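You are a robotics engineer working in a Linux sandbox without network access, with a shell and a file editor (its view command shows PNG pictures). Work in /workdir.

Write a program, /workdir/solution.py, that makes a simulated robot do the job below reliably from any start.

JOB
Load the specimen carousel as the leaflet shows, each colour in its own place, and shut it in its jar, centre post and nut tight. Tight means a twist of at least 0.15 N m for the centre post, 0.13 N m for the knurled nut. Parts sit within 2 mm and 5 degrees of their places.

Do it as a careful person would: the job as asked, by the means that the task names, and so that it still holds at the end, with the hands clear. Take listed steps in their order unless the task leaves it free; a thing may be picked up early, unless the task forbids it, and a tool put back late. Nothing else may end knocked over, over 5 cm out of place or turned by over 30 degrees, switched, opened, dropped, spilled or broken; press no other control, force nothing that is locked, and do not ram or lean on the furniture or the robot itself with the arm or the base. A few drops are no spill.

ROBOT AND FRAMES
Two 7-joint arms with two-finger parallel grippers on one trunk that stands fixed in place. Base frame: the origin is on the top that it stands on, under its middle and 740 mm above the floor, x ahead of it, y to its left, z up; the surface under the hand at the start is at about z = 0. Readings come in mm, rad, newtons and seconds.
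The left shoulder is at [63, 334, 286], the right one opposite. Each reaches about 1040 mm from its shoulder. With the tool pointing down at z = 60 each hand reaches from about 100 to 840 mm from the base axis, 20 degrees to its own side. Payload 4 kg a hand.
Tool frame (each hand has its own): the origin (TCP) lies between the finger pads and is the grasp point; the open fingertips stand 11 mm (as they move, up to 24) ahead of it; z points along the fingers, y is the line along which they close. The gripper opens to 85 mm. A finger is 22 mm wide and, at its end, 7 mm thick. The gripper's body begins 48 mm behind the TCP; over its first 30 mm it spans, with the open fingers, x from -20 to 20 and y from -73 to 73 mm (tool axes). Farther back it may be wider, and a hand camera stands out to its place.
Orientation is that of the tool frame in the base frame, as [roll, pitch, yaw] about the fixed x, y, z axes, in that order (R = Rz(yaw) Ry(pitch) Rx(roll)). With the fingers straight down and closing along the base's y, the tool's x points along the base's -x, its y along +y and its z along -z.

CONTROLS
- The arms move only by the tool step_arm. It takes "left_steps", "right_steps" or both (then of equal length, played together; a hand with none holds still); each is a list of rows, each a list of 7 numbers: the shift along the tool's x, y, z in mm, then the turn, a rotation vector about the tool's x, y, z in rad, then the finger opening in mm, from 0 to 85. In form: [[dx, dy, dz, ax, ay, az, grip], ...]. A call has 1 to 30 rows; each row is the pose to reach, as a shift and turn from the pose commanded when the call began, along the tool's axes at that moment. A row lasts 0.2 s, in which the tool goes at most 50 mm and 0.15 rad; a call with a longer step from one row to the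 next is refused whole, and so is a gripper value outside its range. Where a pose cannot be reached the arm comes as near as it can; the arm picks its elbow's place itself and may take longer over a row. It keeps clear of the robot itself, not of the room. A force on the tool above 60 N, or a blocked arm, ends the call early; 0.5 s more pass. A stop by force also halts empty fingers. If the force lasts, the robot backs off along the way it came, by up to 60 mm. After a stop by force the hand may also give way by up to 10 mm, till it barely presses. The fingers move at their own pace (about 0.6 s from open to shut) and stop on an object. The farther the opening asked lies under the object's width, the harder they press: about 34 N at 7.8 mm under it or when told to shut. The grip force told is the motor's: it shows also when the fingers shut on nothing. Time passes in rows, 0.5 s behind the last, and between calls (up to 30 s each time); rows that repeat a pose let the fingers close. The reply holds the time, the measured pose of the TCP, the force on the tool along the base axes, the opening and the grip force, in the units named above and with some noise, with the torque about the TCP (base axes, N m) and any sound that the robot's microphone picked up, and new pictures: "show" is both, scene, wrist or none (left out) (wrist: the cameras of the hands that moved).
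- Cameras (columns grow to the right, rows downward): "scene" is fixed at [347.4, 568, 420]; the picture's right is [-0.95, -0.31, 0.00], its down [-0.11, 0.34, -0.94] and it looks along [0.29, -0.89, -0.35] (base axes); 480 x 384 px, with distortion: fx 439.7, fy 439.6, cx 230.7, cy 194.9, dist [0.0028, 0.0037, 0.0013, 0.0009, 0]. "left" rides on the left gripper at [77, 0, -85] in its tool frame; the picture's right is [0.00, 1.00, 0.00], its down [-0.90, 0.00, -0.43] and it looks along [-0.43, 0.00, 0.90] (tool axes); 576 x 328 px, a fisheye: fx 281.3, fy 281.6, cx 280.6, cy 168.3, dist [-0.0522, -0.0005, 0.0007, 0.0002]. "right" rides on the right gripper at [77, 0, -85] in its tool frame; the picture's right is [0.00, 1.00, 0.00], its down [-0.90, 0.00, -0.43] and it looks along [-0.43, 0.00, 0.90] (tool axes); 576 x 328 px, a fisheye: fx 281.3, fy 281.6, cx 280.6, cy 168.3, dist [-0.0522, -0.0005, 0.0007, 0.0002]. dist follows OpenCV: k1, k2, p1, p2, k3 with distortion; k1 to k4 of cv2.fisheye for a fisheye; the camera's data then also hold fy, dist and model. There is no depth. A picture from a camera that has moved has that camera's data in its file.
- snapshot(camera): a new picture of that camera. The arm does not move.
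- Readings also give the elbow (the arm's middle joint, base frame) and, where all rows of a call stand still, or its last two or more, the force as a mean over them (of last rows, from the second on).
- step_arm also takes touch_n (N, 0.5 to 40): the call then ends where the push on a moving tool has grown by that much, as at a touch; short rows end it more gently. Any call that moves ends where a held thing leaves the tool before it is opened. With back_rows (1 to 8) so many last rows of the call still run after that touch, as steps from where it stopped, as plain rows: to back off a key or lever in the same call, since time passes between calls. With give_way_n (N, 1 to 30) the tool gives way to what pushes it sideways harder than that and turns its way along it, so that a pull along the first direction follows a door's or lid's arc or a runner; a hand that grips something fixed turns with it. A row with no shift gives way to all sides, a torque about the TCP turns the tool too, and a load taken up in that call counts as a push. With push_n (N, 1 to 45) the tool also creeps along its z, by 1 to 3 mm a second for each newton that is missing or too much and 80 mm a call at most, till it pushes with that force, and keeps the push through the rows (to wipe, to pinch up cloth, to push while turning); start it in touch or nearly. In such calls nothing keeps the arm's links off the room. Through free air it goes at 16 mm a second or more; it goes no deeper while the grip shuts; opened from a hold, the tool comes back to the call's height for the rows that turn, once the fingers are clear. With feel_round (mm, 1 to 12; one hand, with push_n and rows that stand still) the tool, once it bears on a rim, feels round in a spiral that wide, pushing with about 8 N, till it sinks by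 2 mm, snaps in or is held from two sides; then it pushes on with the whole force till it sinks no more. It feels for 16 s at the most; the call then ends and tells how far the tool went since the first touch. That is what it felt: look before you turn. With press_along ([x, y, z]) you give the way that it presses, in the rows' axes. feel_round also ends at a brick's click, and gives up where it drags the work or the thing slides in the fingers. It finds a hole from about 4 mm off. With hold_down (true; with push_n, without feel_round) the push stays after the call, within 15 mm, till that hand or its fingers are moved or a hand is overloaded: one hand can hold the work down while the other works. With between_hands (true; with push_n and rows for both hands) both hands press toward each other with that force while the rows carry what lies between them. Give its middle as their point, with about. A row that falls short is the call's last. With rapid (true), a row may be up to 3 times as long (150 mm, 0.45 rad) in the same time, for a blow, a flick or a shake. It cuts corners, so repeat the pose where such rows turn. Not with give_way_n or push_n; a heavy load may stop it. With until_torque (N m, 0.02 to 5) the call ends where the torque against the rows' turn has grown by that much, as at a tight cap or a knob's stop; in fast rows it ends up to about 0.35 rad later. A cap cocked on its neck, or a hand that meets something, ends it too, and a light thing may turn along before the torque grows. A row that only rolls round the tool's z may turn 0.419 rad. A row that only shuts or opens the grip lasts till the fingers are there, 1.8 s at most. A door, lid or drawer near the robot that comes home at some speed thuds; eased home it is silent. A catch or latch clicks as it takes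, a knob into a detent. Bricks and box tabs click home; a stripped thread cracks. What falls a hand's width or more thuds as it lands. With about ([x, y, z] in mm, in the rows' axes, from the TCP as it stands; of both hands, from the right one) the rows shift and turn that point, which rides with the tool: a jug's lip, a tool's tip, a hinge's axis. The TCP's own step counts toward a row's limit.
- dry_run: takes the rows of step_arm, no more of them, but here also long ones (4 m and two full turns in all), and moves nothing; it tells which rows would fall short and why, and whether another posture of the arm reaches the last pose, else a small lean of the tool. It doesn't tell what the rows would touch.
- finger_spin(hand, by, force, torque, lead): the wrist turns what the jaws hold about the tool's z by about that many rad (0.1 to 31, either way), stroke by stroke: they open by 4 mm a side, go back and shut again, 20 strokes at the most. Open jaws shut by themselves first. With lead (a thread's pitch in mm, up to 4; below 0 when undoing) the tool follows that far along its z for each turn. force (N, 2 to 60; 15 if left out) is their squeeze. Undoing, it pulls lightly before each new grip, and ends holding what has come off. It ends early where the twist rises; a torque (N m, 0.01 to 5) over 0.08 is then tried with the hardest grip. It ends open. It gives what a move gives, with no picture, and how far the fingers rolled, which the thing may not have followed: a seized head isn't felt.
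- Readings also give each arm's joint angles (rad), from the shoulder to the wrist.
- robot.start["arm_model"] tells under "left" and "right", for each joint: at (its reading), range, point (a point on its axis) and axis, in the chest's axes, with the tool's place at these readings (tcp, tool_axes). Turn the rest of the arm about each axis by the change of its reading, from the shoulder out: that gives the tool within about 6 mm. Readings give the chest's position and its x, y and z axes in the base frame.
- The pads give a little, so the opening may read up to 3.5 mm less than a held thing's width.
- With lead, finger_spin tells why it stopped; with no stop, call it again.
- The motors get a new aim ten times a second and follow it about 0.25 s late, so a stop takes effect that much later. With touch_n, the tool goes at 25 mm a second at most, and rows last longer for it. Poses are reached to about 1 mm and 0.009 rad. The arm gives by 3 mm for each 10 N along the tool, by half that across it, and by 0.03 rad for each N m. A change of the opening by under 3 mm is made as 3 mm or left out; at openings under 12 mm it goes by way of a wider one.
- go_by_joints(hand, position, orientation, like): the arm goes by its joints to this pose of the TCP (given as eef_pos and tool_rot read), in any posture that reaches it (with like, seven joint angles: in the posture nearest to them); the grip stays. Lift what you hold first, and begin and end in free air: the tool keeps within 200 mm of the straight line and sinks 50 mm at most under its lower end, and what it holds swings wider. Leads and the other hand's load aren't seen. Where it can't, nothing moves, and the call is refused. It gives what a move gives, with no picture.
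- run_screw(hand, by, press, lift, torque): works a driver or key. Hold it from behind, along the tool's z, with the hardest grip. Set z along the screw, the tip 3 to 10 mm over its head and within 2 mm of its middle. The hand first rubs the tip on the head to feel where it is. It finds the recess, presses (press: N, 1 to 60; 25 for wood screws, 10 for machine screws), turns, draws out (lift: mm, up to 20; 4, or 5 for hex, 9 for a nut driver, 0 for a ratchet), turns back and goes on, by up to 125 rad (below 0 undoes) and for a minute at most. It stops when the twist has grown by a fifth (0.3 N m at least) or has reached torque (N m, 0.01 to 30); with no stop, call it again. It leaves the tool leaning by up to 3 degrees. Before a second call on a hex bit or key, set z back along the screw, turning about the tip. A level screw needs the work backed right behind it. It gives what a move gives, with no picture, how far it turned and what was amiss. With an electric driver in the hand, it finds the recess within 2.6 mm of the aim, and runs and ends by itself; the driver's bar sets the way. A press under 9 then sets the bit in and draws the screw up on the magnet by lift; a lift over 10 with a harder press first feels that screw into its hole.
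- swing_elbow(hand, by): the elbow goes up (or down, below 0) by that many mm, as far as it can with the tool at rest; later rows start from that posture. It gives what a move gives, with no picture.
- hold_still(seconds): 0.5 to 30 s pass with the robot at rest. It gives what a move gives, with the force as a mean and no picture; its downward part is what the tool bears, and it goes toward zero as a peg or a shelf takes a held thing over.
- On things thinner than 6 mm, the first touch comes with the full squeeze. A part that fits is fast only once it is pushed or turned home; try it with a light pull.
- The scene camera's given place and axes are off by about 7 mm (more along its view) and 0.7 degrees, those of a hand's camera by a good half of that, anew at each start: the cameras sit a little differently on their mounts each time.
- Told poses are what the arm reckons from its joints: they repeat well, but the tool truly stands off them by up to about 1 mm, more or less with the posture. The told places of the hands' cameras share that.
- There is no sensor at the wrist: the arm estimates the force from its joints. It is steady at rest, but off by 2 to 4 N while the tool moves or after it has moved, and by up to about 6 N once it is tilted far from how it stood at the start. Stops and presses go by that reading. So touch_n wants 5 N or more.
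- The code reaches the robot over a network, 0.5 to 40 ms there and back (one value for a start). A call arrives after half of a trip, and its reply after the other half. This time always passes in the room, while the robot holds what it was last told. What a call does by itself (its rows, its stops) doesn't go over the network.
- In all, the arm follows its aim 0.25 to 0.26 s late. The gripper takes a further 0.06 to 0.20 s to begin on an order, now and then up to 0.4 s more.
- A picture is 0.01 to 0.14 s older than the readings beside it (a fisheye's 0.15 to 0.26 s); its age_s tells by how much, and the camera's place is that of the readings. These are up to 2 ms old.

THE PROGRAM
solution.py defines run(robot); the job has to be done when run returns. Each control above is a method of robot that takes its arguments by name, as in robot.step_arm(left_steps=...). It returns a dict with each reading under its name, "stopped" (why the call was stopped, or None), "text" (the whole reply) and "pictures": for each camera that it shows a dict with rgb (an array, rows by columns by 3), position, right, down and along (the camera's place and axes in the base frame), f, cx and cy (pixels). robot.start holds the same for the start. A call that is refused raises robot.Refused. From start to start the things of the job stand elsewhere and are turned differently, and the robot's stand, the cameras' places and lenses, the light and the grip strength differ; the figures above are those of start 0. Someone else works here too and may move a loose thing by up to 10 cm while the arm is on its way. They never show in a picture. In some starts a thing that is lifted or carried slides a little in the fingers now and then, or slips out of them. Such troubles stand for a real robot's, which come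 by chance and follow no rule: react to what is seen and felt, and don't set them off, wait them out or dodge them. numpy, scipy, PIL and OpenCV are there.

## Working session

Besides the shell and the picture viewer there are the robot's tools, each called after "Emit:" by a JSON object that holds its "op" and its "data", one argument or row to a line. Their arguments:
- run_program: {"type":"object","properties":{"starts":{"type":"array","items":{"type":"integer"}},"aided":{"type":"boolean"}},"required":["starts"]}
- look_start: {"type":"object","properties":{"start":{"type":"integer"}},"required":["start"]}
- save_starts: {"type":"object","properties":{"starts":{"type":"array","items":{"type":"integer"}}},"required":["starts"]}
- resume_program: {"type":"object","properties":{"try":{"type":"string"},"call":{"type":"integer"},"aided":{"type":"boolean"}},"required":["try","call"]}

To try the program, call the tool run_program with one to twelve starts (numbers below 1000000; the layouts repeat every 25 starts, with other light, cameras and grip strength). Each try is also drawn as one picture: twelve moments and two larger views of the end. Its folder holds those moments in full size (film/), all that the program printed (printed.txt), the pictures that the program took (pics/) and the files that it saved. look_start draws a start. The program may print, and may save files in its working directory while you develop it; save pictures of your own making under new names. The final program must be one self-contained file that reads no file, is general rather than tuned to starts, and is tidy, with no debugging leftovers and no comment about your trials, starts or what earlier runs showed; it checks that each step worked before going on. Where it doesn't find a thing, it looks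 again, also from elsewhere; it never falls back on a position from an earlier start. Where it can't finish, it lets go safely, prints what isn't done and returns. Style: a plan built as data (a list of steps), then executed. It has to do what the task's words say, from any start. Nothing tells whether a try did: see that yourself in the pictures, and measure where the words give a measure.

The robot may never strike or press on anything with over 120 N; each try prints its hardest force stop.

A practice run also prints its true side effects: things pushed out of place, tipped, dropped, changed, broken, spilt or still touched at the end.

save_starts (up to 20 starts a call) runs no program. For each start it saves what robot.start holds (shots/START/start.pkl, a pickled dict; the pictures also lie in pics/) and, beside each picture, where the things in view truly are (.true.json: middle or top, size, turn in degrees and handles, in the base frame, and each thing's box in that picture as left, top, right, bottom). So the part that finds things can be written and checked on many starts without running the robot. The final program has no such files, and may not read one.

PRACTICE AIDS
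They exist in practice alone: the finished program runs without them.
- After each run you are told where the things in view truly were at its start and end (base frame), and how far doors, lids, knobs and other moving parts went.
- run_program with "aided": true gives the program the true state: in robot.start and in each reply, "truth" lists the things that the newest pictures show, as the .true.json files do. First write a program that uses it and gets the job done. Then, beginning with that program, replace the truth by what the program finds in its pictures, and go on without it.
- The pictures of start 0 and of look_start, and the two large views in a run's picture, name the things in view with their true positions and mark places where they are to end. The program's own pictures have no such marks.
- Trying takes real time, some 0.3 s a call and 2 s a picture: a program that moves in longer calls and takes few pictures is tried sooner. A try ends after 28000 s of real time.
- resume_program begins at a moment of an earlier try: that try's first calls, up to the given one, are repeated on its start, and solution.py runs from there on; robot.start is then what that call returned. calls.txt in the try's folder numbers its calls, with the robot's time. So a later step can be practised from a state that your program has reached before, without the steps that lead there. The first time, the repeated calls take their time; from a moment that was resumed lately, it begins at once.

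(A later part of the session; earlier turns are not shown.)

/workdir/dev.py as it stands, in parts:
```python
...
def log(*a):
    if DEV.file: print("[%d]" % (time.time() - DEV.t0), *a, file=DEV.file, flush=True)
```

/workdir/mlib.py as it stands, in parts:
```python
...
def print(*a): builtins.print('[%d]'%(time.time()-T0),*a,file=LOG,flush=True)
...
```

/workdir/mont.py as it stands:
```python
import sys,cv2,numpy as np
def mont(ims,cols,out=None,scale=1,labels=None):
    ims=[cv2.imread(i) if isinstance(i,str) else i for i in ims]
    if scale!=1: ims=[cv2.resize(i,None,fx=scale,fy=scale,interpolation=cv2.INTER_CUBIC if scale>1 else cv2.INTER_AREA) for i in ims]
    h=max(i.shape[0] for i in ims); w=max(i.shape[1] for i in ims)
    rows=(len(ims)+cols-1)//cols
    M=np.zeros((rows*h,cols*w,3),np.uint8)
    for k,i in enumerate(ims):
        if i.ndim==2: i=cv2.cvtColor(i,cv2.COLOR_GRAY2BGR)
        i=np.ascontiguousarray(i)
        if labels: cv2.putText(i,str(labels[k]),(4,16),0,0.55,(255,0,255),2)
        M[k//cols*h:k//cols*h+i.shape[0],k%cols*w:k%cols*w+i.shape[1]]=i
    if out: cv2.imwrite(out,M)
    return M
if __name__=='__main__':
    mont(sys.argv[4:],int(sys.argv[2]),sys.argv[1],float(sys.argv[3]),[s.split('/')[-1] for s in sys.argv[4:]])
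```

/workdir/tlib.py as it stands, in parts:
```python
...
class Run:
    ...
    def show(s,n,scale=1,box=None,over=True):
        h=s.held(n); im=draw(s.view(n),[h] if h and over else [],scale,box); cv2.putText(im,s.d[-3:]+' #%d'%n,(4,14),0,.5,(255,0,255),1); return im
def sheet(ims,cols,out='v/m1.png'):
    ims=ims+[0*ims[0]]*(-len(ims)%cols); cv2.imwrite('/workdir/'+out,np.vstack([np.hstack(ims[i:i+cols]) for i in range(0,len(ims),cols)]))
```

```bash
cd /workdir; cut -c1-300 runs/011_start0/log.txt | grep -v "^\[[0-9]*\] spot" | sed -n '12,45p'; grep -h "spot white stub" runs/011_start*/log.txt | cut -c1-200
```

```text
[86]   #9 step[15] {'show': 'wrist'} t=25.2 p=[571.3, -351.8, 99.7] rot=[3.14, 0.002, -0.004] F=[1.2, -0.3, 0.9] Tz=0.01 w=85.1/0 q=[-0.3  0.8 -0.5  1.6  0.4  0.9 -0.3] 
[95]   #10 step[15] {'show': 'wrist'} t=28.7 p=[570.6, -351.6, 100.0] rot=[3.14, 0.0, 1.399] F=[1.1, -0.4, 0.5] Tz=0.06 w=85.1/0 q=[-0.5  0.9 -0.8  1.6  0.7  1.   0.9] 
[95] calibrated [ 568.33 -354.24    0.  ] 0.9916666666666667 [ 77.91   0.83 -87.26] [191. 184. 179.]
[123] === STEP put the plate in its place
[177]   #11 step[12] {'show': 'wrist'} t=49.5 p=[385.5, -201.9, 81.5] rot=[-3.14, 0.0, 0.389] F=[1.2, -0.4, -0.7] Tz=0.12 w=34.3/0 q=[-0.   0.5 -0.5  2.1  0.5  0.6 -0.5] 
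[177] measure plate shift [ 0.83 -0.2   0.  ] share 1.00 paint 1.00
[184]   #12 step[5] {'show': 'wrist'} t=51.1 p=[387.3, -202.7, 81.5] rot=[-3.14, 0.0, 0.389] F=[0.6, -0.1, 0.9] Tz=-0.03 w=34.3/0 q=[-0.   0.5 -0.6  2.1  0.5  0.6 -0.5] 
[184] measure plate shift [-0.38  0.02  0.  ] share 1.00 paint 1.00
[191]   #13 step[10] {'touch_n': 8} t=53.7 p=[386.1, -202.4, 36.3] rot=[-3.14, 0.0, 0.391] F=[0.8, -0.3, 1.0] Tz=0.08 w=34.3/0 q=[ 0.1  0.6 -0.4  2.2  0.6  0.5 -0.6] 
[195]   #14 step[1] {} t=54.6 p=[386.1, -202.5, 36.2] rot=[-3.14, 0.0, 0.386] F=[1.1, -1.4, 1.5] Tz=0.14 w=21.4/34 q=[ 0.1  0.6 -0.4  2.2  0.6  0.5 -0.6] 
[214]   #15 step[14] {'show': 'wrist'} t=57.9 p=[547.7, -352.8, 103.4] rot=[3.14, -0.005, -0.091] F=[1.8, 1.4, -3.8] Tz=-0.02 w=21.4/34 q=[-0.3  0.7 -0.4  1.6  0.4  0.9 -0.3] 
[214] hold plate [ 0.11  0.   36.2 ] shift [ 0.13 -0.08  0.  ] 0.85 free [ 0.14 -0.08  0.12] [-0.15  0.34  0.  ] 0.85
[214] carousel [ 568.54 -354.08   -0.03] 44.1 shift [ 0.21  0.16 -0.03] share 1.00
[236]   #16 step[25] {'touch_n': 7} t=63.0 p=[567.9, -354.0, 65.1] rot=[-3.138, -0.002, -0.087] F=[1.1, -0.5, -2.9] Tz=0.09 w=21.1/34 q=[-0.3  0.8 -0.4  1.6  0.4  0.8 -0.3] stopped in row 23 (right hand): the force on the tool changed by as much as was asked; the commanded pose now lies on the row's
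[236] lower plate [-0.39  0.14  8.93] comp [0.45 0.24]
[254]   #17 step[5] {'push_n': 10, 'feel_round': 4} t=66.6 p=[567.7, -353.9, 56.3] rot=[3.133, 0.002, -0.051] F=[1.0, -0.8, -0.6] Tz=0.05 w=21.1/34 q=[-0.3  0.8 -0.4  1.6  0.4  0.8 -0.3] the right tool went since the first touch: [-0.4, 0.2, -8.8] stopped in row 5 (right hand): it sank and bears aga
[259]   #18 step[1] {} t=67.3 p=[567.9, -354.0, 59.4] rot=[-3.142, 0.005, -0.051] F=[1.4, -0.9, -3.5] Tz=0.02 w=21.1/34 q=[-0.3  0.8 -0.4  1.6  0.4  0.8 -0.3] 
[259] felt [-0.39  0.14  3.23]
[259] TROUBLE the plate didn't go in
[264]   #19 step[3] {} t=68.4 p=[566.9, -353.4, 99.6] rot=[-3.142, 0.005, -0.051] F=[1.7, -0.9, -3.4] Tz=0.00 w=21.1/34 q=[-0.3  0.7 -0.4  1.6  0.4  0.9 -0.3] 
[264] === STEP put the plate in its place
[274]   #20 step[7] {'show': 'wrist'} t=70.3 p=[548.4, -352.1, 106.2] rot=[-3.142, 0.002, -0.087] F=[0.2, -0.4, -4.2] Tz=0.10 w=21.1/34 q=[-0.3  0.7 -0.4  1.6  0.3  0.9 -0.3] 
[274] hold plate [ 0.24 -0.08 36.2 ] shift [ 0.3  -0.09  0.  ] 0.85 free [ 0.31 -0.09  0.23] [0.21 0.33 0.  ] 0.87
[274] carousel [ 567.89 -354.04   -0.05] 44.1 shift [-0.65  0.04 -0.02] share 1.00
[296]   #21 step[24] {'touch_n': 7} t=75.1 p=[567.3, -353.8, 66.3] rot=[-3.14, 0.002, -0.086] F=[1.3, 1.0, -2.3] Tz=0.00 w=21.1/34 q=[-0.3  0.8 -0.4  1.6  0.4  0.8 -0.3] stopped in row 21 (right hand): the force on the tool changed by as much as was asked; the commanded pose now lies on the row's li
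[296] lower plate [-0.03  0.36 10.15] comp [0. 0.]
[351]   #22 step[5] {'push_n': 10, 'feel_round': 4} t=84.7 p=[567.4, -353.7, 56.2] rot=[3.133, 0.009, -0.045] F=[0.6, -0.2, -4.0] Tz=0.04 w=21.1/34 q=[-0.3  0.8 -0.4  1.6  0.4  0.8 -0.3] the right tool went since the first touch: [0.2, 0.6, -9.4] stopped in row 5 (right hand): it sank and bears agai
[356]   #23 step[1] {} t=85.4 p=[567.6, -353.6, 59.7] rot=[3.14, 0.012, -0.045] F=[0.9, -0.5, -4.9] Tz=0.09 w=21.1/34 q=[-0.3  0.8 -0.4  1.6  0.4  0.8 -0.3] 
[356] felt [0.27 0.56 3.55]
[356] TROUBLE the plate didn't go in
[361]   #24 step[3] {} t=86.5 p=[567.7, -353.4, 99.6] rot=[-3.142, 0.007, -0.045] F=[0.7, 0.5, -2.1] Tz=0.01 w=21.1/34 q=[-0.3  0.7 -0.4  1.6  0.3  0.9 -0.3] 
[361] === STEP put the plate in its place
[371]   #25 step[7] {'show': 'wrist'} t=88.4 p=[547.8, -352.2, 106.4] rot=[3.138, -0.004, -0.087] F=[-0.2, -0.7, -3.7] Tz=0.13 w=21.1/34 q=[-0.3  0.7 -0.4  1.6  0.3  0.9 -0.3] 
[371] hold plate [ 0.55 -0.17 36.2 ] shift [ 0.03 -0.    0.  ] 0.80 free [ 0.04 -0.01  0.24] [ 0.2   0.45 -0.  ] 0.85
[122] spot white stub [(np.float64(0.8), array([496., -55.,  12.])), (np.float64(0.6), array([ 457., -655.,   12.]))]
[128] spot white stub [(np.float64(0.75), array([542., -71.,  12.])), (np.float64(0.69), array([ 280., -486.,   12.]))]
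[114] spot white stub [(np.float64(0.76), array([487., -32.,  12.])), (np.float64(0.66), array([ 422., -612.,   12.]))]
[115] spot white stub [(np.float64(0.8), array([484., -68.,  12.])), (np.float64(0.52), array([ 469., -660.,   12.]))]
[196] spot white stub [(np.float64(0.88), array([ 282., -539.,   12.])), (np.float64(0.83), array([478., -61.,  12.]))]
[2005] spot white stub [(np.float64(0.45), array([ 269., -641.,    0.])), (np.float64(0.4), array([ 344., -641.,    0.]))]
[2033] spot white stub [(np.float64(0.58), array([ 506., -719.,    0.])), (np.float64(0.46), array([ 347., -572.,    0.]))]
[2067] spot white stub [(np.float64(0.38), array([ 349., -682.,    0.])), (np.float64(0.36), array([ 511., -770.,    0.]))]
[2077] spot white stub [(np.float64(0.59), array([ 418., -792.,    0.])), (np.float64(0.58), array([ 580., -815.,    0.]))]
[136] spot white stub [(np.float64(0.79), array([482., -72.,  12.])), (np.float64(0.65), array([ 361., -524.,   12.]))]
[126] spot white stub [(np.float64(0.76), array([518., -65.,  12.])), (np.float64(0.7), array([ 305., -679.,   12.]))]
[129] spot white stub [(np.float64(0.82), array([ 256., -589.,   12.])), (np.float64(0.8), array([467., -52.,  12.]))]
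[130] spot white stub [(np.float64(0.89), array([505., -44.,  12.])), (np.float64(0.65), array([ 481., -680.,   12.]))]
[135] spot white stub [(np.float64(0.79), array([ 212., -685.,   12.])), (np.float64(0.76), array([460., -63.,  12.]))]
[134] spot white stub [(np.float64(0.81), array([504., -75.,  12.])), (np.float64(0.58), array([ 246., -573.,   12.]))]
[126] spot white stub [(np.float64(0.88), array([487., -32.,  12.])), (np.float64(0.77), array([ 217., -682.,   12.]))]
```

```bash
cd /workdir; for d in runs/011_start*; do echo $d $(tail -1 $d/log.txt | cut -c1-8) $(grep -c CHECK $d/log.txt); done; grep -h "CHECK\|twist open" runs/011_start*/log.txt | cut -d' ' -f2- | sort | uniq -c; grep -h "feel_round" runs/011_start*/log.txt | sed 's/.*q=\[[^]]*\]//' | cut -c1-330 | sed 's/\[[-0-9., ]*\]/[]/' | sort | uniq -c; for s in 220 307 309; do grep -h "fing\[" runs/011_start$s/log.txt | sed 's/q=\[[^]]*\]//' | cut -c1-400;  grep -h "^\[[0-9]*\] spun" runs/011_start$s/log.txt; done
```

```text
runs/011_start0 [710] 0
runs/011_start220 [5613] 2
runs/011_start301 [852] 0
runs/011_start302 [4414] 0
runs/011_start303 [2118] 0
runs/011_start304 [1352] 1
runs/011_start305 [688] 0
runs/011_start306 [2074] 0
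runs/011_start307 [4685] 0
runs/011_start308 [2492] 0
runs/011_start309 [4447] 0
runs/011_start326 [1089] 0
      1 CHECK FAILED pink stub
      1 CHECK FAILED teal stub
      1 CHECK FAILED white stub
      8  the right tool went since the first touch: []
     23  the right tool went since the first touch: [] stopped in row 5 (right hand): it sank and bears again, or is held from two sides; the commanded pose is now the measured one
[618]   #29 fing[0] {'by': 18, 'force': 15, 'torque': 0.24, 'lead': 1.25} t=153.8 p=[571.3, -375.4, 77.1] rot=[3.133, 0.0, 2.705] F=[-0.5, 0.4, -1.4] Tz=-0.05 w=29.7/0  fingers rolled: 16.057 strokes: 6
[920]   #30 fing[0] {'by': 18, 'force': 15, 'torque': 0.24, 'lead': 1.25} t=214.6 p=[571.0, -375.1, 75.8] rot=[-3.137, 0.016, -1.677] F=[1.3, 0.7, -2.2] Tz=-0.08 w=29.7/0  fingers rolled: 8.744 strokes: 6 stopped: the twist at the wrist rose to the torque asked for
[4321]   #200 fing[0] {'by': 18, 'force': 15, 'torque': 0.21, 'lead': 1.0} t=675.5 p=[571.1, -375.3, 115.5] rot=[-3.14, 0.01, 2.7] F=[-0.5, 1.1, -0.1] Tz=-0.06 w=47.5/0  fingers rolled: 16.057 strokes: 6
[5016]   #201 fing[0] {'by': 18, 'force': 15, 'torque': 0.21, 'lead': 1.0} t=735.1 p=[571.2, -375.6, 113.4] rot=[-3.14, -0.002, 2.7] F=[-1.3, 0.8, -1.3] Tz=0.15 w=47.5/0  fingers rolled: 12.566 strokes: 5
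[5586]   #202 fing[0] {'by': 18, 'force': 15, 'torque': 0.21, 'lead': 1.0} t=788.9 p=[571.7, -375.5, 112.2] rot=[3.135, 0.002, -2.519] F=[0.4, 1.7, -1.3] Tz=-0.02 w=47.5/0  fingers rolled: 8.744 strokes: 5 stopped: the twist at the wrist rose to the torque asked for
[618] spun None
[920] spun 'the twist at the wrist rose to the torque asked for'
[4321] spun None
[5016] spun None
[5586] spun 'the twist at the wrist rose to the torque asked for'
[545]   #24 fing[0] {'by': 18, 'force': 15, 'torque': 0.24, 'lead': 1.25} t=143.2 p=[519.9, -320.0, 77.2] rot=[-3.137, 0.009, 2.62] F=[-1.4, -0.8, 0.5] Tz=-0.04 w=29.6/0  fingers rolled: 16.232 strokes: 6
[859]   #25 fing[0] {'by': 18, 'force': 15, 'torque': 0.24, 'lead': 1.25} t=208.1 p=[519.5, -319.9, 75.1] rot=[-3.136, -0.007, -1.761] F=[0.9, 0.2, 0.6] Tz=0.02 w=29.6/0  fingers rolled: 10.437 strokes: 6 stopped: the twist at the wrist rose to the torque asked for
[3596]   #207 fing[0] {'by': 18, 'force': 15, 'torque': 0.21, 'lead': 1.0} t=671.1 p=[520.3, -319.0, 111.9] rot=[-3.136, 0.011, 2.627] F=[-0.8, 0.3, 1.0] Tz=-0.09 w=47.6/0  fingers rolled: 16.232 strokes: 6
[4081]   #208 fing[0] {'by': 18, 'force': 15, 'torque': 0.21, 'lead': 1.0} t=730.7 p=[519.6, -319.7, 110.9] rot=[-3.131, 0.012, 2.618] F=[-0.4, -2.2, 0.5] Tz=-0.04 w=47.6/0  fingers rolled: 12.566 strokes: 5
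[4648]   #209 fing[0] {'by': 18, 'force': 15, 'torque': 0.21, 'lead': 1.0} t=784.4 p=[519.9, -319.7, 110.1] rot=[-3.129, -0.012, -2.452] F=[-1.2, 0.8, -0.7] Tz=0.02 w=47.6/0  fingers rolled: 8.762 strokes: 5 stopped: the twist at the wrist rose to the torque asked for
[545] spun None
[859] spun 'the twist at the wrist rose to the torque asked for'
[3596] spun None
[4081] spun None
[4648] spun 'the twist at the wrist rose to the torque asked for'
[571]   #24 fing[0] {'by': 18, 'force': 15, 'torque': 0.24, 'lead': 1.25} t=142.1 p=[537.9, -329.4, 76.3] rot=[-3.138, 0.012, 2.623] F=[-0.4, 0.1, 0.3] Tz=-0.11 w=30.7/0  fingers rolled: 16.232 strokes: 6
[819]   #25 fing[0] {'by': 18, 'force': 15, 'torque': 0.24, 'lead': 1.25} t=193.1 p=[537.2, -330.2, 74.3] rot=[-3.135, 0.0, -2.559] F=[1.4, 0.2, 1.2] Tz=0.08 w=30.7/0  fingers rolled: 8.762 strokes: 5 stopped: the twist at the wrist rose to the torque asked for
[3443]   #196 fing[0] {'by': 18, 'force': 15, 'torque': 0.21, 'lead': 1.0} t=648.4 p=[537.3, -330.2, 113.5] rot=[3.133, -0.003, 2.618] F=[0.0, -1.7, 1.1] Tz=0.15 w=47.9/0  fingers rolled: 16.232 strokes: 6
[3879]   #197 fing[0] {'by': 18, 'force': 15, 'torque': 0.21, 'lead': 1.0} t=707.9 p=[537.7, -330.1, 112.1] rot=[-3.135, 0.0, 2.616] F=[0.4, 0.1, 1.9] Tz=-0.06 w=47.9/0  fingers rolled: 12.566 strokes: 5
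[4413]   #198 fing[0] {'by': 18, 'force': 15, 'torque': 0.21, 'lead': 1.0} t=762.7 p=[537.6, -330.1, 111.0] rot=[3.138, -0.012, -2.461] F=[-1.0, -0.4, 1.3] Tz=0.03 w=47.9/0  fingers rolled: 8.762 strokes: 5 stopped: the twist at the wrist rose to the torque asked for
[571] spun None
[819] spun 'the twist at the wrist rose to the torque asked for'
[3443] spun None
[3879] spun None
[4413] spun 'the twist at the wrist rose to the torque asked for'
```

```bash
cd /workdir; python3 - <<'E'
import re,glob,collections,numpy as np
np.set_printoptions(precision=1,suppress=True,linewidth=250)
L=collections.defaultdict(list)
for f in sorted(glob.glob('runs/011_start*/log.txt')):
    for l in open(f):
        m=re.match(r'\[\d+\] lower (.*?) \[(.*?)\]',l)
        if m: L[m[1]].append((f[14:-8],[float(x) for x in m[2].split()]))
for k,v in L.items(): print(k,' '.join('%s:%.1f'%(s,x[2]) for s,x in v))
E
grep -h "felt" runs/011_start{220,30[1-46-9],326}/log.txt
```

```text
plate 0:8.9 0:10.2 0:10.3 0:9.5 0:9.9 0:-0.5 220:0.2 301:-0.2 302:0.1 303:0.2 304:0.1 305:8.1 305:10.1 305:10.3 305:15.1 305:10.1 306:-0.0 307:-0.4 308:0.2 309:0.0 326:0.4
centre post 220:8.8 220:4.2 302:4.9 303:4.7 306:4.4 307:5.5 308:5.1 309:4.6
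black mount 220:-0.2 220:-1.3 302:0.1 302:-0.7 303:0.1 303:-1.3 306:-0.1 306:-1.2 307:0.3 307:-0.2 308:-0.2 308:-1.1 309:0.3 309:-1.2
red mount 220:4.0 302:-0.1 302:-1.2 303:-0.0 303:-1.4 306:-1.1 307:-0.6 308:4.0 309:0.2 309:-1.0
green mount 220:-0.1 220:-1.4 302:0.1 302:-0.5 303:-0.9 306:0.0 306:3.9 307:0.0 307:0.2 308:-0.3 308:3.4 309:-1.2
black mount's collar 220:-0.1 220:-0.7 302:0.4 302:0.5 303:0.1 306:0.2 306:-0.3 307:1.4 307:0.6 308:-0.1 308:-0.9 309:0.2 309:-0.2
red mount's collar 220:-0.4 220:-0.8 302:-0.2 303:0.0 303:0.1 306:-0.4 307:0.3 307:0.6 308:0.0 308:-0.7 309:-0.3
green mount's collar 220:-1.1 220:-0.3 302:0.9 303:1.4 303:-0.1 306:0.2 306:-1.1 307:0.1 307:1.1 308:-0.3 308:-1.2 309:-0.1 309:-0.2
yellow stub 220:-0.9 301:-0.7 302:0.3 303:0.1 304:-0.5 306:0.1 307:1.2 308:5.5 309:-0.1 326:-0.1
black stub 220:-0.3 301:-0.1 302:0.8 303:-0.1 304:-0.1 306:-0.5 307:0.0 308:-0.5 309:-0.5 326:0.4
orange stub 220:-0.3 301:-0.7 302:0.3 303:0.1 304:-0.1 306:-0.5 307:0.8 308:0.0 309:-0.3 326:-0.1
blue stub 220:0.3 301:-0.1 302:0.0 303:0.2 304:-0.6 306:-0.3 307:1.1 308:-0.5 309:-0.2 326:-0.2
white stub 220:0.2 301:0.5 302:0.1 304:6.3 304:5.7 307:1.1 309:-0.3 326:-0.3
red stub 220:0.2 301:0.1 302:-0.1 304:0.4 307:0.4 309:-0.2 326:-0.5
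teal stub 220:6.8 301:0.3 302:-0.1 304:6.6 304:6.1 304:-0.2 307:6.2 307:6.0 307:-0.3 309:-0.2 326:0.1
pink stub 220:8.0 301:0.1 302:0.1 304:1.0 307:1.0 309:-0.2 326:0.5
green stub 220:6.1 301:-0.5 302:0.2 304:-0.1 307:0.1 309:6.2 309:5.8 326:5.9
purple stub 220:-1.0 301:-0.7 302:6.3 304:-0.2 307:0.5 309:-0.3 326:-0.1
lid 220:-0.3 302:0.7 307:1.2 309:0.5
knurled nut 220:7.1 302:7.0 307:7.6 307:10.7 307:6.6 309:7.2
[313] felt [-0.38  0.74  7.63]
[1113] felt [ 0.27 -0.51  1.55]
[2607] felt [-1.49 -2.04 -1.21]
[2793] felt [-1.96 -1.71  2.46]
[3425] felt [ 0.03 -3.17 -0.51]
[2592] felt [-0.93 -2.72  0.22]
[583] felt [-0.38 -1.32  2.82]
[764] felt [-0.97 -0.13 -1.36]
[950] felt [-0.95 -0.41  2.67]
[1014] felt [-0.33  0.25  2.72]
[1191] felt [-0.46  0.32  1.86]
[2219] felt [-0.54 -0.8   2.56]
[2280] felt [-0.5   0.18  2.95]
[2826] felt [-0.14 -1.26  9.98]
[2976] felt [-0.1  -0.78  9.94]
[1134] felt [-1.48 -0.56  1.84]
[1420] felt [-1.58 -0.85 -1.5 ]
[2163] felt [-1.04 -0.86  2.45]
[2398] felt [-0.77  0.4   3.02]
[2649] felt [-0.98 -0.17 -0.35]
[995] felt [-1.29 -1.61 -0.49]
```

```bash
cd /workdir; sed -n '/STEP put the teal/,/STEP put the purple/p' runs/011_start220/log.txt | sed 's/q=\[[^]]*\]//' | cut -c1-200
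```

```text
[2214] === STEP put the teal stub in its place
[2225]   #154 step[14] {'show': 'wrist'} t=479.6 p=[608.1, -141.2, 82.3] rot=[3.141, -0.002, 0.686] F=[-0.4, 0.3, -1.6] Tz=0.07 w=30.5/0  
[2225] measure teal stub shift [-1.88 -0.37  0.  ] share 0.93 paint 1.00
[2231]   #155 step[9] {'touch_n': 8} t=481.9 p=[606.8, -141.7, 37.5] rot=[3.141, -0.002, 0.686] F=[0.2, -0.4, -1.5] Tz=0.11 w=30.5/0  
[2234]   #156 step[1] {} t=482.9 p=[606.6, -141.6, 38.4] rot=[3.141, -0.002, 0.686] F=[0.2, 1.0, -3.1] Tz=0.05 w=18.1/29  
[2251]   #157 step[15] {'show': 'wrist'} t=486.5 p=[613.1, -426.1, 76.5] rot=[3.14, 0.0, -0.16] F=[0.7, -1.0, -1.8] Tz=-0.35 w=18.1/29  
[2251] hold teal stub [ 0.5  0.  26.4] shift [-0.34 -0.3   0.  ] 0.56 free [-1.   -0.3   1.61] [-0.13  2.41  0.  ] 0.76
[2251] carousel [ 571.03 -374.88   -0.29] 58.5 shift [-0.35  0.49 -0.05] share 0.93
[2265]   #158 step[10] {'touch_n': 7} t=488.7 p=[613.3, -425.7, 62.9] rot=[3.14, 0.0, -0.16] F=[2.4, -1.0, -1.6] Tz=-0.15 w=18.1/29  stopped in row 8 (right hand): the force on the tool changed by as 
[2265] lower teal stub [-0.29 -0.34  6.79] comp [0.01 0.1 ]
[2576]   #159 step[5] {'push_n': 10, 'feel_round': 4} t=506.2 p=[612.1, -427.5, 54.8] rot=[-3.138, -0.005, -0.19] F=[0.3, 2.3, 7.9] Tz=-0.03 w=17.6/29  the right tool went since the first touch: [-1.0
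[2607]   #160 step[1] {} t=506.9 p=[612.1, -427.4, 54.9] rot=[-3.138, -0.005, -0.19] F=[2.9, 2.0, 1.2] Tz=-0.04 w=17.6/29  
[2607] felt [-1.49 -2.04 -1.21]
[2643]   #161 step[1] {} t=507.9 p=[611.3, -429.2, 54.3] rot=[3.135, -0.002, -0.192] F=[1.3, -0.9, 2.1] Tz=-0.15 w=26.5/0  
[2660]   #162 step[4] {'show': 'wrist'} t=509.2 p=[610.5, -427.8, 97.7] rot=[3.135, 0.0, -0.19] F=[-1.1, 0.5, -1.7] Tz=-0.14 w=26.7/0  
[2660] carousel [ 571.17 -375.1    -0.18] 58.6 shift [ 0.14 -0.22  0.1 ] share 0.92
[2660] measure teal stub shift [-1.55 -1.57  0.  ] share 0.81 paint 1.00
[2660] CHECK FAILED teal stub
[2660] === STEP put the pink stub in its place
[2672]   #163 step[17] {'show': 'wrist'} t=513.3 p=[509.8, -36.6, 83.8] rot=[-3.138, 0.002, -0.819] F=[-0.7, 1.2, -1.8] Tz=0.10 w=29.7/0  
[2672] measure pink stub shift [-1.15 -1.33  0.  ] share 0.88 paint 1.00
[2679]   #164 step[10] {'touch_n': 8} t=515.9 p=[508.2, -38.1, 38.1] rot=[-3.138, 0.002, -0.819] F=[1.7, -0.2, -0.3] Tz=-0.14 w=29.7/0  
[2684]   #165 step[1] {} t=517.2 p=[508.0, -38.2, 38.0] rot=[-3.138, 0.002, -0.819] F=[1.4, -1.4, 0.1] Tz=-0.10 w=18.1/28  
[2702]   #166 step[17] {'show': 'wrist'} t=521.3 p=[635.9, -390.9, 75.8] rot=[-3.136, -0.004, -0.101] F=[1.2, -0.6, 0.1] Tz=0.18 w=18.1/29  
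[2702] hold pink stub [-0.8  0.  26. ] shift [-0.5  -0.59 -0.  ] 0.81 free [-1.06 -0.44  1.36] [-0.36  2.31  0.  ] 0.93
[2702] carousel [ 571.17 -374.92    0.15] 58.6 shift [-0.    0.18  0.33] share 1.00
[2718]   #167 step[10] {'touch_n': 7} t=523.6 p=[637.7, -390.8, 64.1] rot=[-3.138, 0.005, -0.101] F=[-0.6, 0.4, -0.1] Tz=0.01 w=18.1/29  stopped in row 9 (right hand): the force on the tool changed by
[2718] lower pink stub [1.04 0.09 7.96] comp [0.25 0.35]
[2784]   #168 step[5] {'push_n': 10, 'feel_round': 4} t=529.1 p=[635.0, -392.4, 55.6] rot=[-3.141, -0.007, -0.103] F=[1.0, -1.1, -0.9] Tz=0.05 w=18.1/29  the right tool went since the first touch: [-3
[2793]   #169 step[1] {} t=529.8 p=[634.7, -392.6, 58.6] rot=[-3.141, -0.007, -0.103] F=[-1.6, 0.5, -2.3] Tz=-0.03 w=18.1/28  
[2793] felt [-1.96 -1.71  2.46]
[2799]   #170 step[1] {} t=530.8 p=[634.7, -392.6, 58.6] rot=[-3.141, -0.007, -0.103] F=[-2.3, 0.5, -1.9] Tz=-0.03 w=26.5/0  
[2805]   #171 step[4] {'show': 'wrist'} t=532.1 p=[635.1, -392.2, 104.3] rot=[-3.141, -0.007, -0.103] F=[-0.8, 0.1, -1.9] Tz=-0.30 w=26.5/0  
[2805] carousel [ 570.97 -375.18    0.26] 58.9 shift [-0.2  -0.26  0.11] share 0.96
[2805] measure pink stub shift [-0.63 -2.11  0.  ] share 0.81 paint 1.00
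[2805] CHECK FAILED pink stub
[2805] === STEP put the green stub in its place
[2815]   #172 step[14] {'show': 'wrist'} t=535.6 p=[542.2, -3.1, 82.2] rot=[-3.142, 0.0, -0.801] F=[0.6, -0.9, -1.3] Tz=-0.12 w=30.5/0  
[2816] measure green stub shift [-1.15 -1.59  0.  ] share 0.92 paint 1.00
[2823]   #173 step[9] {'touch_n': 8} t=538.0 p=[541.9, -5.1, 37.7] rot=[-3.142, 0.0, -0.801] F=[1.2, -1.1, -0.9] Tz=0.11 w=30.5/0  
[2827]   #174 step[1] {} t=539.1 p=[541.8, -5.1, 37.5] rot=[-3.142, 0.0, -0.801] F=[0.9, -0.9, -1.1] Tz=0.15 w=18.1/29  
[2844]   #175 step[16] {'show': 'wrist'} t=542.9 p=[631.8, -349.9, 75.2] rot=[-3.14, 0.002, 0.318] F=[1.6, 0.9, -0.1] Tz=0.09 w=18.1/29  
[2844] hold green stub [-0.06  0.   25.5 ] shift [-1.07 -0.06  0.  ] 0.68 free [-1.46 -0.15  1.08] [0.17 2.59 0.  ] 0.80
[2844] carousel [ 570.78 -375.25    0.21] 58.9 shift [-0.19 -0.07 -0.05] share 0.99
[2859]   #176 step[10] {'touch_n': 7} t=545.3 p=[633.0, -351.0, 61.8] rot=[3.138, 0.0, 0.316] F=[0.9, -3.5, -2.1] Tz=-0.21 w=18.1/29  stopped in row 9 (right hand): the force on the tool changed by as
[2859] lower green stub [ 0.33 -1.77  6.09] comp [0.01 0.34]
[3396]   #177 step[5] {'push_n': 10, 'feel_round': 4} t=562.8 p=[633.1, -351.7, 54.8] rot=[-3.133, -0.014, 0.342] F=[2.9, 10.9, 5.3] Tz=-0.28 w=18.1/29  the right tool went since the first touch: [0.0
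[3425]   #178 step[1] {} t=563.5 p=[632.7, -352.4, 55.2] rot=[-3.137, -0.019, 0.342] F=[6.6, 9.7, -1.6] Tz=-0.18 w=18.1/29  
[3425] felt [ 0.03 -3.17 -0.51]
[3441]   #179 step[1] {} t=564.9 p=[632.5, -352.4, 55.1] rot=[-3.134, -0.019, 0.344] F=[0.8, -0.3, -1.7] Tz=-0.17 w=26.5/0  
[3451]   #180 step[4] {'show': 'wrist'} t=566.2 p=[629.1, -363.0, 98.4] rot=[3.135, 0.0, 0.335] F=[0.5, 1.6, -1.3] Tz=-0.14 w=26.5/0  
[3451] carousel [ 571.02 -375.44    0.11] 58.0 shift [ 0.24 -0.19 -0.1 ] share 0.99
[3451] measure green stub shift [ 0.41 -1.08  0.  ] share 0.77 paint 1.00
[3451] === STEP put the purple stub in its place
```

```bash
cd /workdir; python3 - <<'E'
import re,glob,collections,numpy as np
np.set_printoptions(precision=1,suppress=True,linewidth=250)
for f in sorted(glob.glob('runs/011_start*/log.txt')):
    T=open(f).read().split('=== STEP ')
    print(f)
    for t in T:
        if 'stub in' not in t.split('\n')[0]: continue
        g=lambda p:[np.array([float(x) for x in m.replace(',',' ').split()]) for m in re.findall(p,t)]
        ms=g(r'measure .*? shift \[(.*?)\]'); h=g(r'hold .*? shift \[(.*?)\]'); lo=g(r'lower .*? \[(.*?)\]'); car=re.findall(r'carousel \[(.*?)\] (\S+)',t); rot=g(r'rot=\[(.*?)\]')
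        sh=re.findall(r'share (\S+) paint (\S+)',t)
        if lo and h: print('  %-7s hd %4.1f->%4.1f hold %s lower %s after %s %s yaw %s'%(t.split()[2],rot[0][2],rot[-1][2],h[0][:2],lo[0],ms[-1][:2] if ms else None,sh[-1] if sh else None,[c[1] for c in car]),'MISS' if lo[0][2]>3 else '')
E
```

```text
runs/011_start0/log.txt
runs/011_start220/log.txt
  yellow  hd  0.7-> 0.7 hold [ 0.8 -0.1] lower [-0.1 -0.2 -0.9] after [0.2 0.6] ('0.88', '1.00') yaw ['57.9', '58.0'] 
  black   hd  0.8->-0.5 hold [ 0.2 -0.3] lower [ 0.2 -0.3 -0.3] after [ 0.6 -0.3] ('0.70', '1.00') yaw ['58.1', '58.1'] 
  orange  hd  0.8->-0.1 hold [ 1.6 -0.3] lower [-0.1  0.5 -0.3] after [0.  0.4] ('0.79', '1.00') yaw ['58.4', '58.2'] 
  blue    hd -0.9->-0.1 hold [-0.8 -0.3] lower [0.3 0.4 0.3] after [ 0.5 -0.1] ('0.79', '1.00') yaw ['58.2', '58.1'] 
  white   hd -0.7-> 0.8 hold [-0.7 -0.2] lower [-0.2  0.1  0.2] after [-0.7  0.6] ('0.69', '1.00') yaw ['58.1', '58.4'] 
  red     hd -0.8->-0.4 hold [-0.9 -0.5] lower [-0.1 -0.3  0.2] after [ 0.5 -0.4] ('0.81', '1.00') yaw ['57.8', '57.8'] 
  teal    hd  0.7->-0.2 hold [-0.3 -0.3] lower [-0.3 -0.3  6.8] after [-1.6 -1.6] ('0.81', '1.00') yaw ['58.5', '58.6'] MISS
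  pink    hd -0.8->-0.1 hold [-0.5 -0.6] lower [1.  0.1 8. ] after [-0.6 -2.1] ('0.81', '1.00') yaw ['58.6', '58.9'] MISS
  green   hd -0.8-> 0.3 hold [-1.1 -0.1] lower [ 0.3 -1.8  6.1] after [ 0.4 -1.1] ('0.77', '1.00') yaw ['58.9', '58.0'] MISS
  purple  hd -0.8-> 0.0 hold [-0.4 -0.2] lower [ 0.  -0.5 -1. ] after [0.6 0.1] ('0.80', '1.00') yaw ['58.0', '57.6'] 
runs/011_start301/log.txt
  yellow  hd  0.8-> 0.1 hold [ 2.1 -0.1] lower [ 0.1 -0.1 -0.7] after [0.4 0.3] ('0.72', '1.00') yaw ['52.3', '52.4'] 
  black   hd  0.8-> 0.1 hold [ 2.  -0.3] lower [ 0.3  0.9 -0.1] after [0.6 0.3] ('0.66', '1.00') yaw ['52.5', '52.3'] 
  orange  hd  0.8-> 0.0 hold [ 1.1 -0.3] lower [-0.2  0.  -0.7] after [0.8 0.1] ('0.80', '1.00') yaw ['52.6', '52.5'] 
  blue    hd -0.8->-0.1 hold [ 0.8 -0.5] lower [-0.6 -0.1 -0.1] after [-0.1 -0.5] ('0.78', '1.00') yaw ['52.5', '52.3'] 
  white   hd -0.6->-0.1 hold [ 0.4 -0.4] lower [-0.3  0.   0.5] after [-0.7  0.5] ('0.64', '1.00') yaw ['52.6', '52.5'] 
  red     hd -0.7->-0.1 hold [ 0.6 -0.5] lower [ 0.3 -0.4  0.1] after [ 1.1 -0.3] ('0.72', '1.00') yaw ['52.3', '51.9'] 
  teal    hd  1.0->-0.1 hold [ 0.4 -0.4] lower [0.2 0.9 0.3] after [1.2 1.1] ('0.70', '1.00') yaw ['51.7', '51.1'] 
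  pink    hd -0.7-> 0.1 hold [-0.3 -0.4] lower [0.1 0.  0.1] after [-0.  -1.6] ('0.80', '1.00') yaw ['51.6', '53.2'] 
  green   hd -0.7-> 0.0 hold [-0.7 -0.5] lower [-0.6 -0.1 -0.5] after [ 0.7 -0.7] ('0.73', '1.00') yaw ['53.2', '53.9'] 
  purple  hd -0.7->-0.0 hold [-0.  -0.4] lower [-0.1  0.3 -0.7] after [0.3 0.8] ('0.79', '1.00') yaw ['53.9', '53.2'] 
runs/011_start302/log.txt
  yellow  hd  0.8-> 0.8 hold [0.5 0.1] lower [ 0.4 -0.1  0.3] after [ 0.2 -0.3] ('0.81', '1.00') yaw ['55.2', '55.4'] 
  black   hd  0.8->-0.5 hold [0.7 0.3] lower [-0.  -0.5  0.8] after [-0.3  0.5] ('0.69', '1.00') yaw ['55.3', '55.2'] 
  orange  hd  0.8->-0.0 hold [1.9 0.1] lower [-0.4 -0.1  0.3] after [-0.2  0.1] ('0.69', '1.00') yaw ['55.1', '55.2'] 
  blue    hd -0.8->-0.1 hold [0.  0.3] lower [-0.1 -0.3  0. ] after [-0.5  0. ] ('0.75', '1.00') yaw ['55.5', '55.4'] 
  white   hd -0.8-> 0.9 hold [ 1.1 -0.2] lower [-0.1 -0.   0.1] after [-0.2 -0.6] ('0.68', '1.00') yaw ['55.4', '55.4'] 
  red     hd -0.9->-0.4 hold [-0.5 -0.1] lower [ 0.   0.1 -0.1] after [ 0.7 -0.1] ('0.69', '1.00') yaw ['55.5', '55.4'] 
  teal    hd  0.7->-0.1 hold [-0.  0.] lower [ 0.1  0.1 -0.1] after [0.6 0.3] ('0.79', '1.00') yaw ['55.8', '55.5'] 
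  pink    hd -0.9->-0.4 hold [0.8 0.1] lower [-0.3  0.1  0.1] after [-0.3 -0.4] ('0.89', '1.00') yaw ['55.5', '55.5'] 
  green   hd -0.9-> 0.2 hold [-0.7 -0.1] lower [0.1 0.7 0.2] after [0.2 0.4] ('0.82', '1.00') yaw ['55.5', '55.4'] 
  purple  hd -0.8-> 0.1 hold [-0.6  0.2] lower [ 0.4 -0.2  6.3] after [ 0.3 -0.4] ('0.82', '1.00') yaw ['55.4', '55.1'] MISS
runs/011_start303/log.txt
  yellow  hd  0.8-> 0.6 hold [ 1.5 -0.1] lower [1.  0.3 0.1] after [-0.1  0.1] ('0.83', '1.00') yaw ['44.5', '43.8'] 
  black   hd  0.8->-0.6 hold [-0.3 -0.3] lower [-0.3  0.3 -0.1] after [0.3 0. ] ('0.74', '1.00') yaw ['44.2', '44.2'] 
  orange  hd  0.8-> 0.2 hold [2.  0.1] lower [0.4 0.3 0.1] after [0.2 0.8] ('0.72', '1.00') yaw ['44.4', '44.4'] 
  blue    hd -0.8-> 0.1 hold [ 0.4 -0. ] lower [ 0.1 -0.3  0.2] after [ 0.1 -0.3] ('0.67', '1.00') yaw ['44.3', '44.1'] 
runs/011_start304/log.txt
  yellow  hd  0.6-> 0.1 hold [ 1.5 -0. ] lower [-0.1 -0.3 -0.5] after [ 0.5 -0.3] ('0.76', '1.00') yaw ['42.8', '42.9'] 
  black   hd  0.7-> 0.1 hold [ 0.6 -0.1] lower [ 0.1  0.3 -0.1] after [-1.1  0.3] ('0.55', '1.00') yaw ['42.9', '42.9'] 
  orange  hd  0.8->-0.0 hold [0.8 0.1] lower [ 0.1  0.3 -0.1] after [0.7 0.1] ('0.73', '1.00') yaw ['43.1', '43.0'] 
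  blue    hd -0.8->-0.1 hold [1.6 0.1] lower [-0.7  0.1 -0.6] after [-0.3 -0.4] ('0.66', '1.00') yaw ['42.9', '42.7'] 
  white   hd -0.8->-0.2 hold [1.  0.1] lower [-0.1 -0.1  6.3] after [-1.5 -1.4] ('0.48', '1.00') yaw ['43.4'] MISS
  white   hd -0.2->-0.2 hold [-0.3 -0.1] lower [-0.5  0.4  5.7] after [-2.5 -1. ] ('0.55', '1.00') yaw ['44.3', '44.6'] MISS
  red     hd -0.9->-0.2 hold [1.4 0.5] lower [-0.1 -0.1  0.4] after [0.  0.3] ('0.64', '1.00') yaw ['44.6', '44.4'] 
  teal    hd  0.7->-0.2 hold [-0.4 -0.1] lower [-0.3 -0.4  6.6] after [0.1 0.5] ('0.93', '1.00') yaw ['45.0'] MISS
  teal    hd -0.2->-0.2 hold [ 0.3 -0.1] lower [-0.2 -0.1  6.1] after None None yaw ['45.1'] MISS
  teal    hd -0.2->-0.2 hold [0.1 0.3] lower [ 0.2 -0.3 -0.2] after [ 0.5 -0.3] ('0.72', '1.00') yaw ['44.9', '44.6'] 
  pink    hd -0.9->-0.1 hold [1.7 0.5] lower [0.5 0.1 1. ] after [0.3 0.6] ('0.77', '1.00') yaw ['44.7', '44.1'] 
  green   hd  2.2->-0.1 hold [-0.5 -0.1] lower [ 0.5 -0.2 -0.1] after [ 0.4 -1.6] ('0.72', '1.00') yaw ['44.1', '45.2'] 
  purple  hd -0.9->-0.0 hold [0.3 0. ] lower [ 0.5 -0.4 -0.2] after [-0.5  0.3] ('0.72', '1.00') yaw ['45.2', '44.0'] 
runs/011_start305/log.txt
runs/011_start306/log.txt
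  yellow  hd  0.8-> 0.5 hold [ 2.1 -0.2] lower [-0.  -0.3  0.1] after [-0.1  0. ] ('0.85', '1.00') yaw ['39.8', '39.8'] 
  black   hd  1.0->-0.7 hold [ 0.1 -0.2] lower [ 0.2  0.5 -0.5] after [0.5 0.3] ('0.65', '1.00') yaw ['39.6', '39.7'] 
  orange  hd  1.0-> 0.1 hold [ 0.7 -0. ] lower [ 0.3 -0.5 -0.5] after [0.8 0.2] ('0.81', '1.00') yaw ['39.8', '39.8'] 
  blue    hd -0.6->-0.0 hold [-1.  -0.4] lower [-0.2 -0.  -0.3] after [ 0.4 -0.2] ('0.76', '1.00') yaw ['39.9', '39.7'] 
runs/011_start307/log.txt
  yellow  hd  0.8-> 0.9 hold [1.1 0.2] lower [0.4 0.4 1.2] after [-0.1 -0. ] ('0.90', '1.00') yaw ['57.4', '57.4'] 
  black   hd  0.9->-0.4 hold [-0.6  0.2] lower [-0.3  0.5  0. ] after [0.4 0.4] ('0.72', '1.00') yaw ['57.3', '57.3'] 
  orange  hd  0.9-> 0.1 hold [ 0.9 -0.1] lower [0.1 0.1 0.8] after [-0.1  0.5] ('0.81', '1.00') yaw ['57.2', '57.5'] 
  blue    hd -0.6->-0.0 hold [-0.5 -0.1] lower [-0.1  0.4  1.1] after [-0.5 -0.2] ('0.76', '1.00') yaw ['57.7', '57.6'] 
  white   hd -0.6-> 0.9 hold [0.5 0.1] lower [-0.5  0.5  1.1] after [-0.5 -0.3] ('0.71', '1.00') yaw ['57.6', '57.6'] 
  red     hd -0.7->-0.3 hold [ 0.2 -0.2] lower [0.3 0.1 0.4] after [ 0.6 -0. ] ('0.78', '1.00') yaw ['57.9', '57.5'] 
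  teal    hd  0.9->-0.1 hold [-0.6  0.2] lower [-0.  -0.5  6.2] after [-0.9 -2.6] ('0.92', '1.00') yaw ['58.2'] MISS
  teal    hd -0.1->-0.1 hold [-0.1 -0.2] lower [-0.3 -0.2  6. ] after None None yaw ['58.0'] MISS
  teal    hd -0.1->-0.1 hold [-0.1  0.1] lower [-0.6  0.1 -0.3] after [ 0.2 -0.2] ('0.77', '1.00') yaw ['58.0', '57.9'] 
  pink    hd -0.7->-0.2 hold [-0.5  0.1] lower [ 0.3 -0.1  1. ] after [0.3 0.2] ('0.84', '1.00') yaw ['57.9', '57.9'] 
  green   hd -0.7-> 0.2 hold [-1.   0.1] lower [-0.4 -0.6  0.1] after [ 0.3 -1.1] ('0.79', '1.00') yaw ['57.9', '58.6'] 
  purple  hd -0.7-> 0.1 hold [0.4 0.2] lower [0.9 0.2 0.5] after [0.1 0.4] ('0.81', '1.00') yaw ['58.6', '57.6'] 
runs/011_start308/log.txt
  yellow  hd  0.6-> 0.6 hold [0.5 0.2] lower [ 0.2 -0.3  5.5] after [ 0.4 -0.1] ('0.83', '1.00') yaw ['41.4', '42.0'] MISS
  black   hd  0.6->-0.7 hold [-0.1  0.2] lower [ 0.4  0.3 -0.5] after [0.1 0.4] ('0.67', '1.00') yaw ['41.8', '41.7'] 
  orange  hd  0.6->-0.0 hold [1.1 0.3] lower [-0.6 -0.1  0. ] after [-0.3  0.3] ('0.69', '0.98') yaw ['41.5', '41.7'] 
  blue    hd -1.0->-0.1 hold [-1.1  0.3] lower [-0.2  0.1 -0.5] after [ 0.3 -0.1] ('0.69', '1.00') yaw ['41.8', '41.6'] 
runs/011_start309/log.txt
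  yellow  hd  0.7-> 0.7 hold [ 1.6 -0.1] lower [ 0.4 -0.1 -0.1] after [-0.3  0.1] ('0.83', '1.00') yaw ['49.8', '49.0'] 
  black   hd  0.7->-0.6 hold [1.3 0. ] lower [-0.2  0.  -0.5] after [ 0.5 -0.3] ('0.62', '1.00') yaw ['49.7', '49.6'] 
  orange  hd  0.7-> 0.1 hold [2.1 0.3] lower [ 0.1  0.  -0.3] after [-0.3  0. ] ('0.63', '1.00') yaw ['49.9', '49.7'] 
  blue    hd -0.9->-0.0 hold [ 1.1 -0. ] lower [-0.1  0.3 -0.2] after [-0.2 -0.2] ('0.63', '1.00') yaw ['49.7', '49.6'] 
  white   hd -0.9-> 0.8 hold [-0.1  0.4] lower [-0.3 -0.3 -0.3] after [-0.3  0.1] ('0.69', '1.00') yaw ['49.6', '49.3'] 
  red     hd -0.9->-0.5 hold [ 1.7 -0.1] lower [ 0.9  0.3 -0.2] after [ 1.4 -0.2] ('0.75', '1.00') yaw ['49.3', '48.9'] 
  teal    hd  0.7->-0.1 hold [0.9 0.1] lower [-0.   0.3 -0.2] after [1.  0.3] ('0.78', '1.00') yaw ['49.3', '49.1'] 
  pink    hd -0.8->-0.6 hold [-0.5 -0.1] lower [ 0.   0.7 -0.2] after [0.5 0.1] ('0.84', '1.00') yaw ['49.1', '49.1'] 
  green   hd -0.9-> 0.2 hold [-0.6  0.1] lower [-0.5  0.3  6.2] after [-1.6 -1.6] ('0.77', '1.00') yaw ['49.1'] MISS
  green   hd  0.2-> 0.2 hold [-0.1  0.1] lower [-0.5  0.2  5.8] after [0.1 0.1] ('0.70', '1.00') yaw ['49.1', '49.1'] MISS
  purple  hd -0.8->-0.1 hold [0.2 0.1] lower [ 0.1  0.4 -0.3] after [ 0.3 -0.1] ('0.74', '1.00') yaw ['49.1', '49.2'] 
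runs/011_start326/log.txt
  yellow  hd  0.8-> 0.1 hold [1.4 0.1] lower [-0.1  0.1 -0.1] after [0.3 0.6] ('0.78', '1.00') yaw ['52.9', '52.8'] 
  black   hd  1.0-> 0.1 hold [0.3 0.1] lower [-0.1 -0.2  0.4] after [ 0.3 -0.4] ('0.73', '1.00') yaw ['52.8', '52.7'] 
  orange  hd  1.0-> 0.0 hold [1.3 0.1] lower [ 0.3  0.1 -0.1] after [0.6 0.1] ('0.79', '1.00') yaw ['52.7', '52.6'] 
  blue    hd -0.8->-0.1 hold [ 0.2 -0.1] lower [-0.4  0.7 -0.2] after [0.  0.6] ('0.70', '1.00') yaw ['52.8', '52.9'] 
  white   hd -0.6->-0.1 hold [1.3 0. ] lower [ 0.3  0.5 -0.3] after [-0.   0.3] ('0.85', '1.00') yaw ['52.7', '52.7'] 
  red     hd -0.7->-0.1 hold [ 0.6 -0.2] lower [ 0.1 -0.3 -0.5] after [0.7 0. ] ('0.79', '1.00') yaw ['52.9', '52.5'] 
  teal    hd  0.8->-0.1 hold [1.9 0. ] lower [ 0.9 -0.2  0.1] after [0.8 0.2] ('0.87', '1.00') yaw ['52.7', '52.5'] 
  pink    hd -0.7->-0.0 hold [-0.5 -0.2] lower [-0.3 -0.2  0.5] after [0.  0.5] ('0.79', '1.00') yaw ['52.5', '52.2'] 
  green   hd -0.7-> 0.0 hold [-0.5 -0.1] lower [0.2 0.6 5.9] after [ 0.1 -1.8] ('0.78', '1.00') yaw ['52.2', '52.3'] MISS
  purple  hd -0.7-> 0.0 hold [-0.2  0.3] lower [ 0.8 -0.3 -0.1] after [0.2 0.2] ('0.78', '1.00') yaw ['52.3', '51.8'] 
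```

```bash
cd /workdir; cat > q.py <<'E'
from tlib import *
R=Run('011_start220')
sheet([R.show(n,1.5,over=False) for n in (157,162,166,175)],2)
E
python3 q.py
```

```text
(no output)
```

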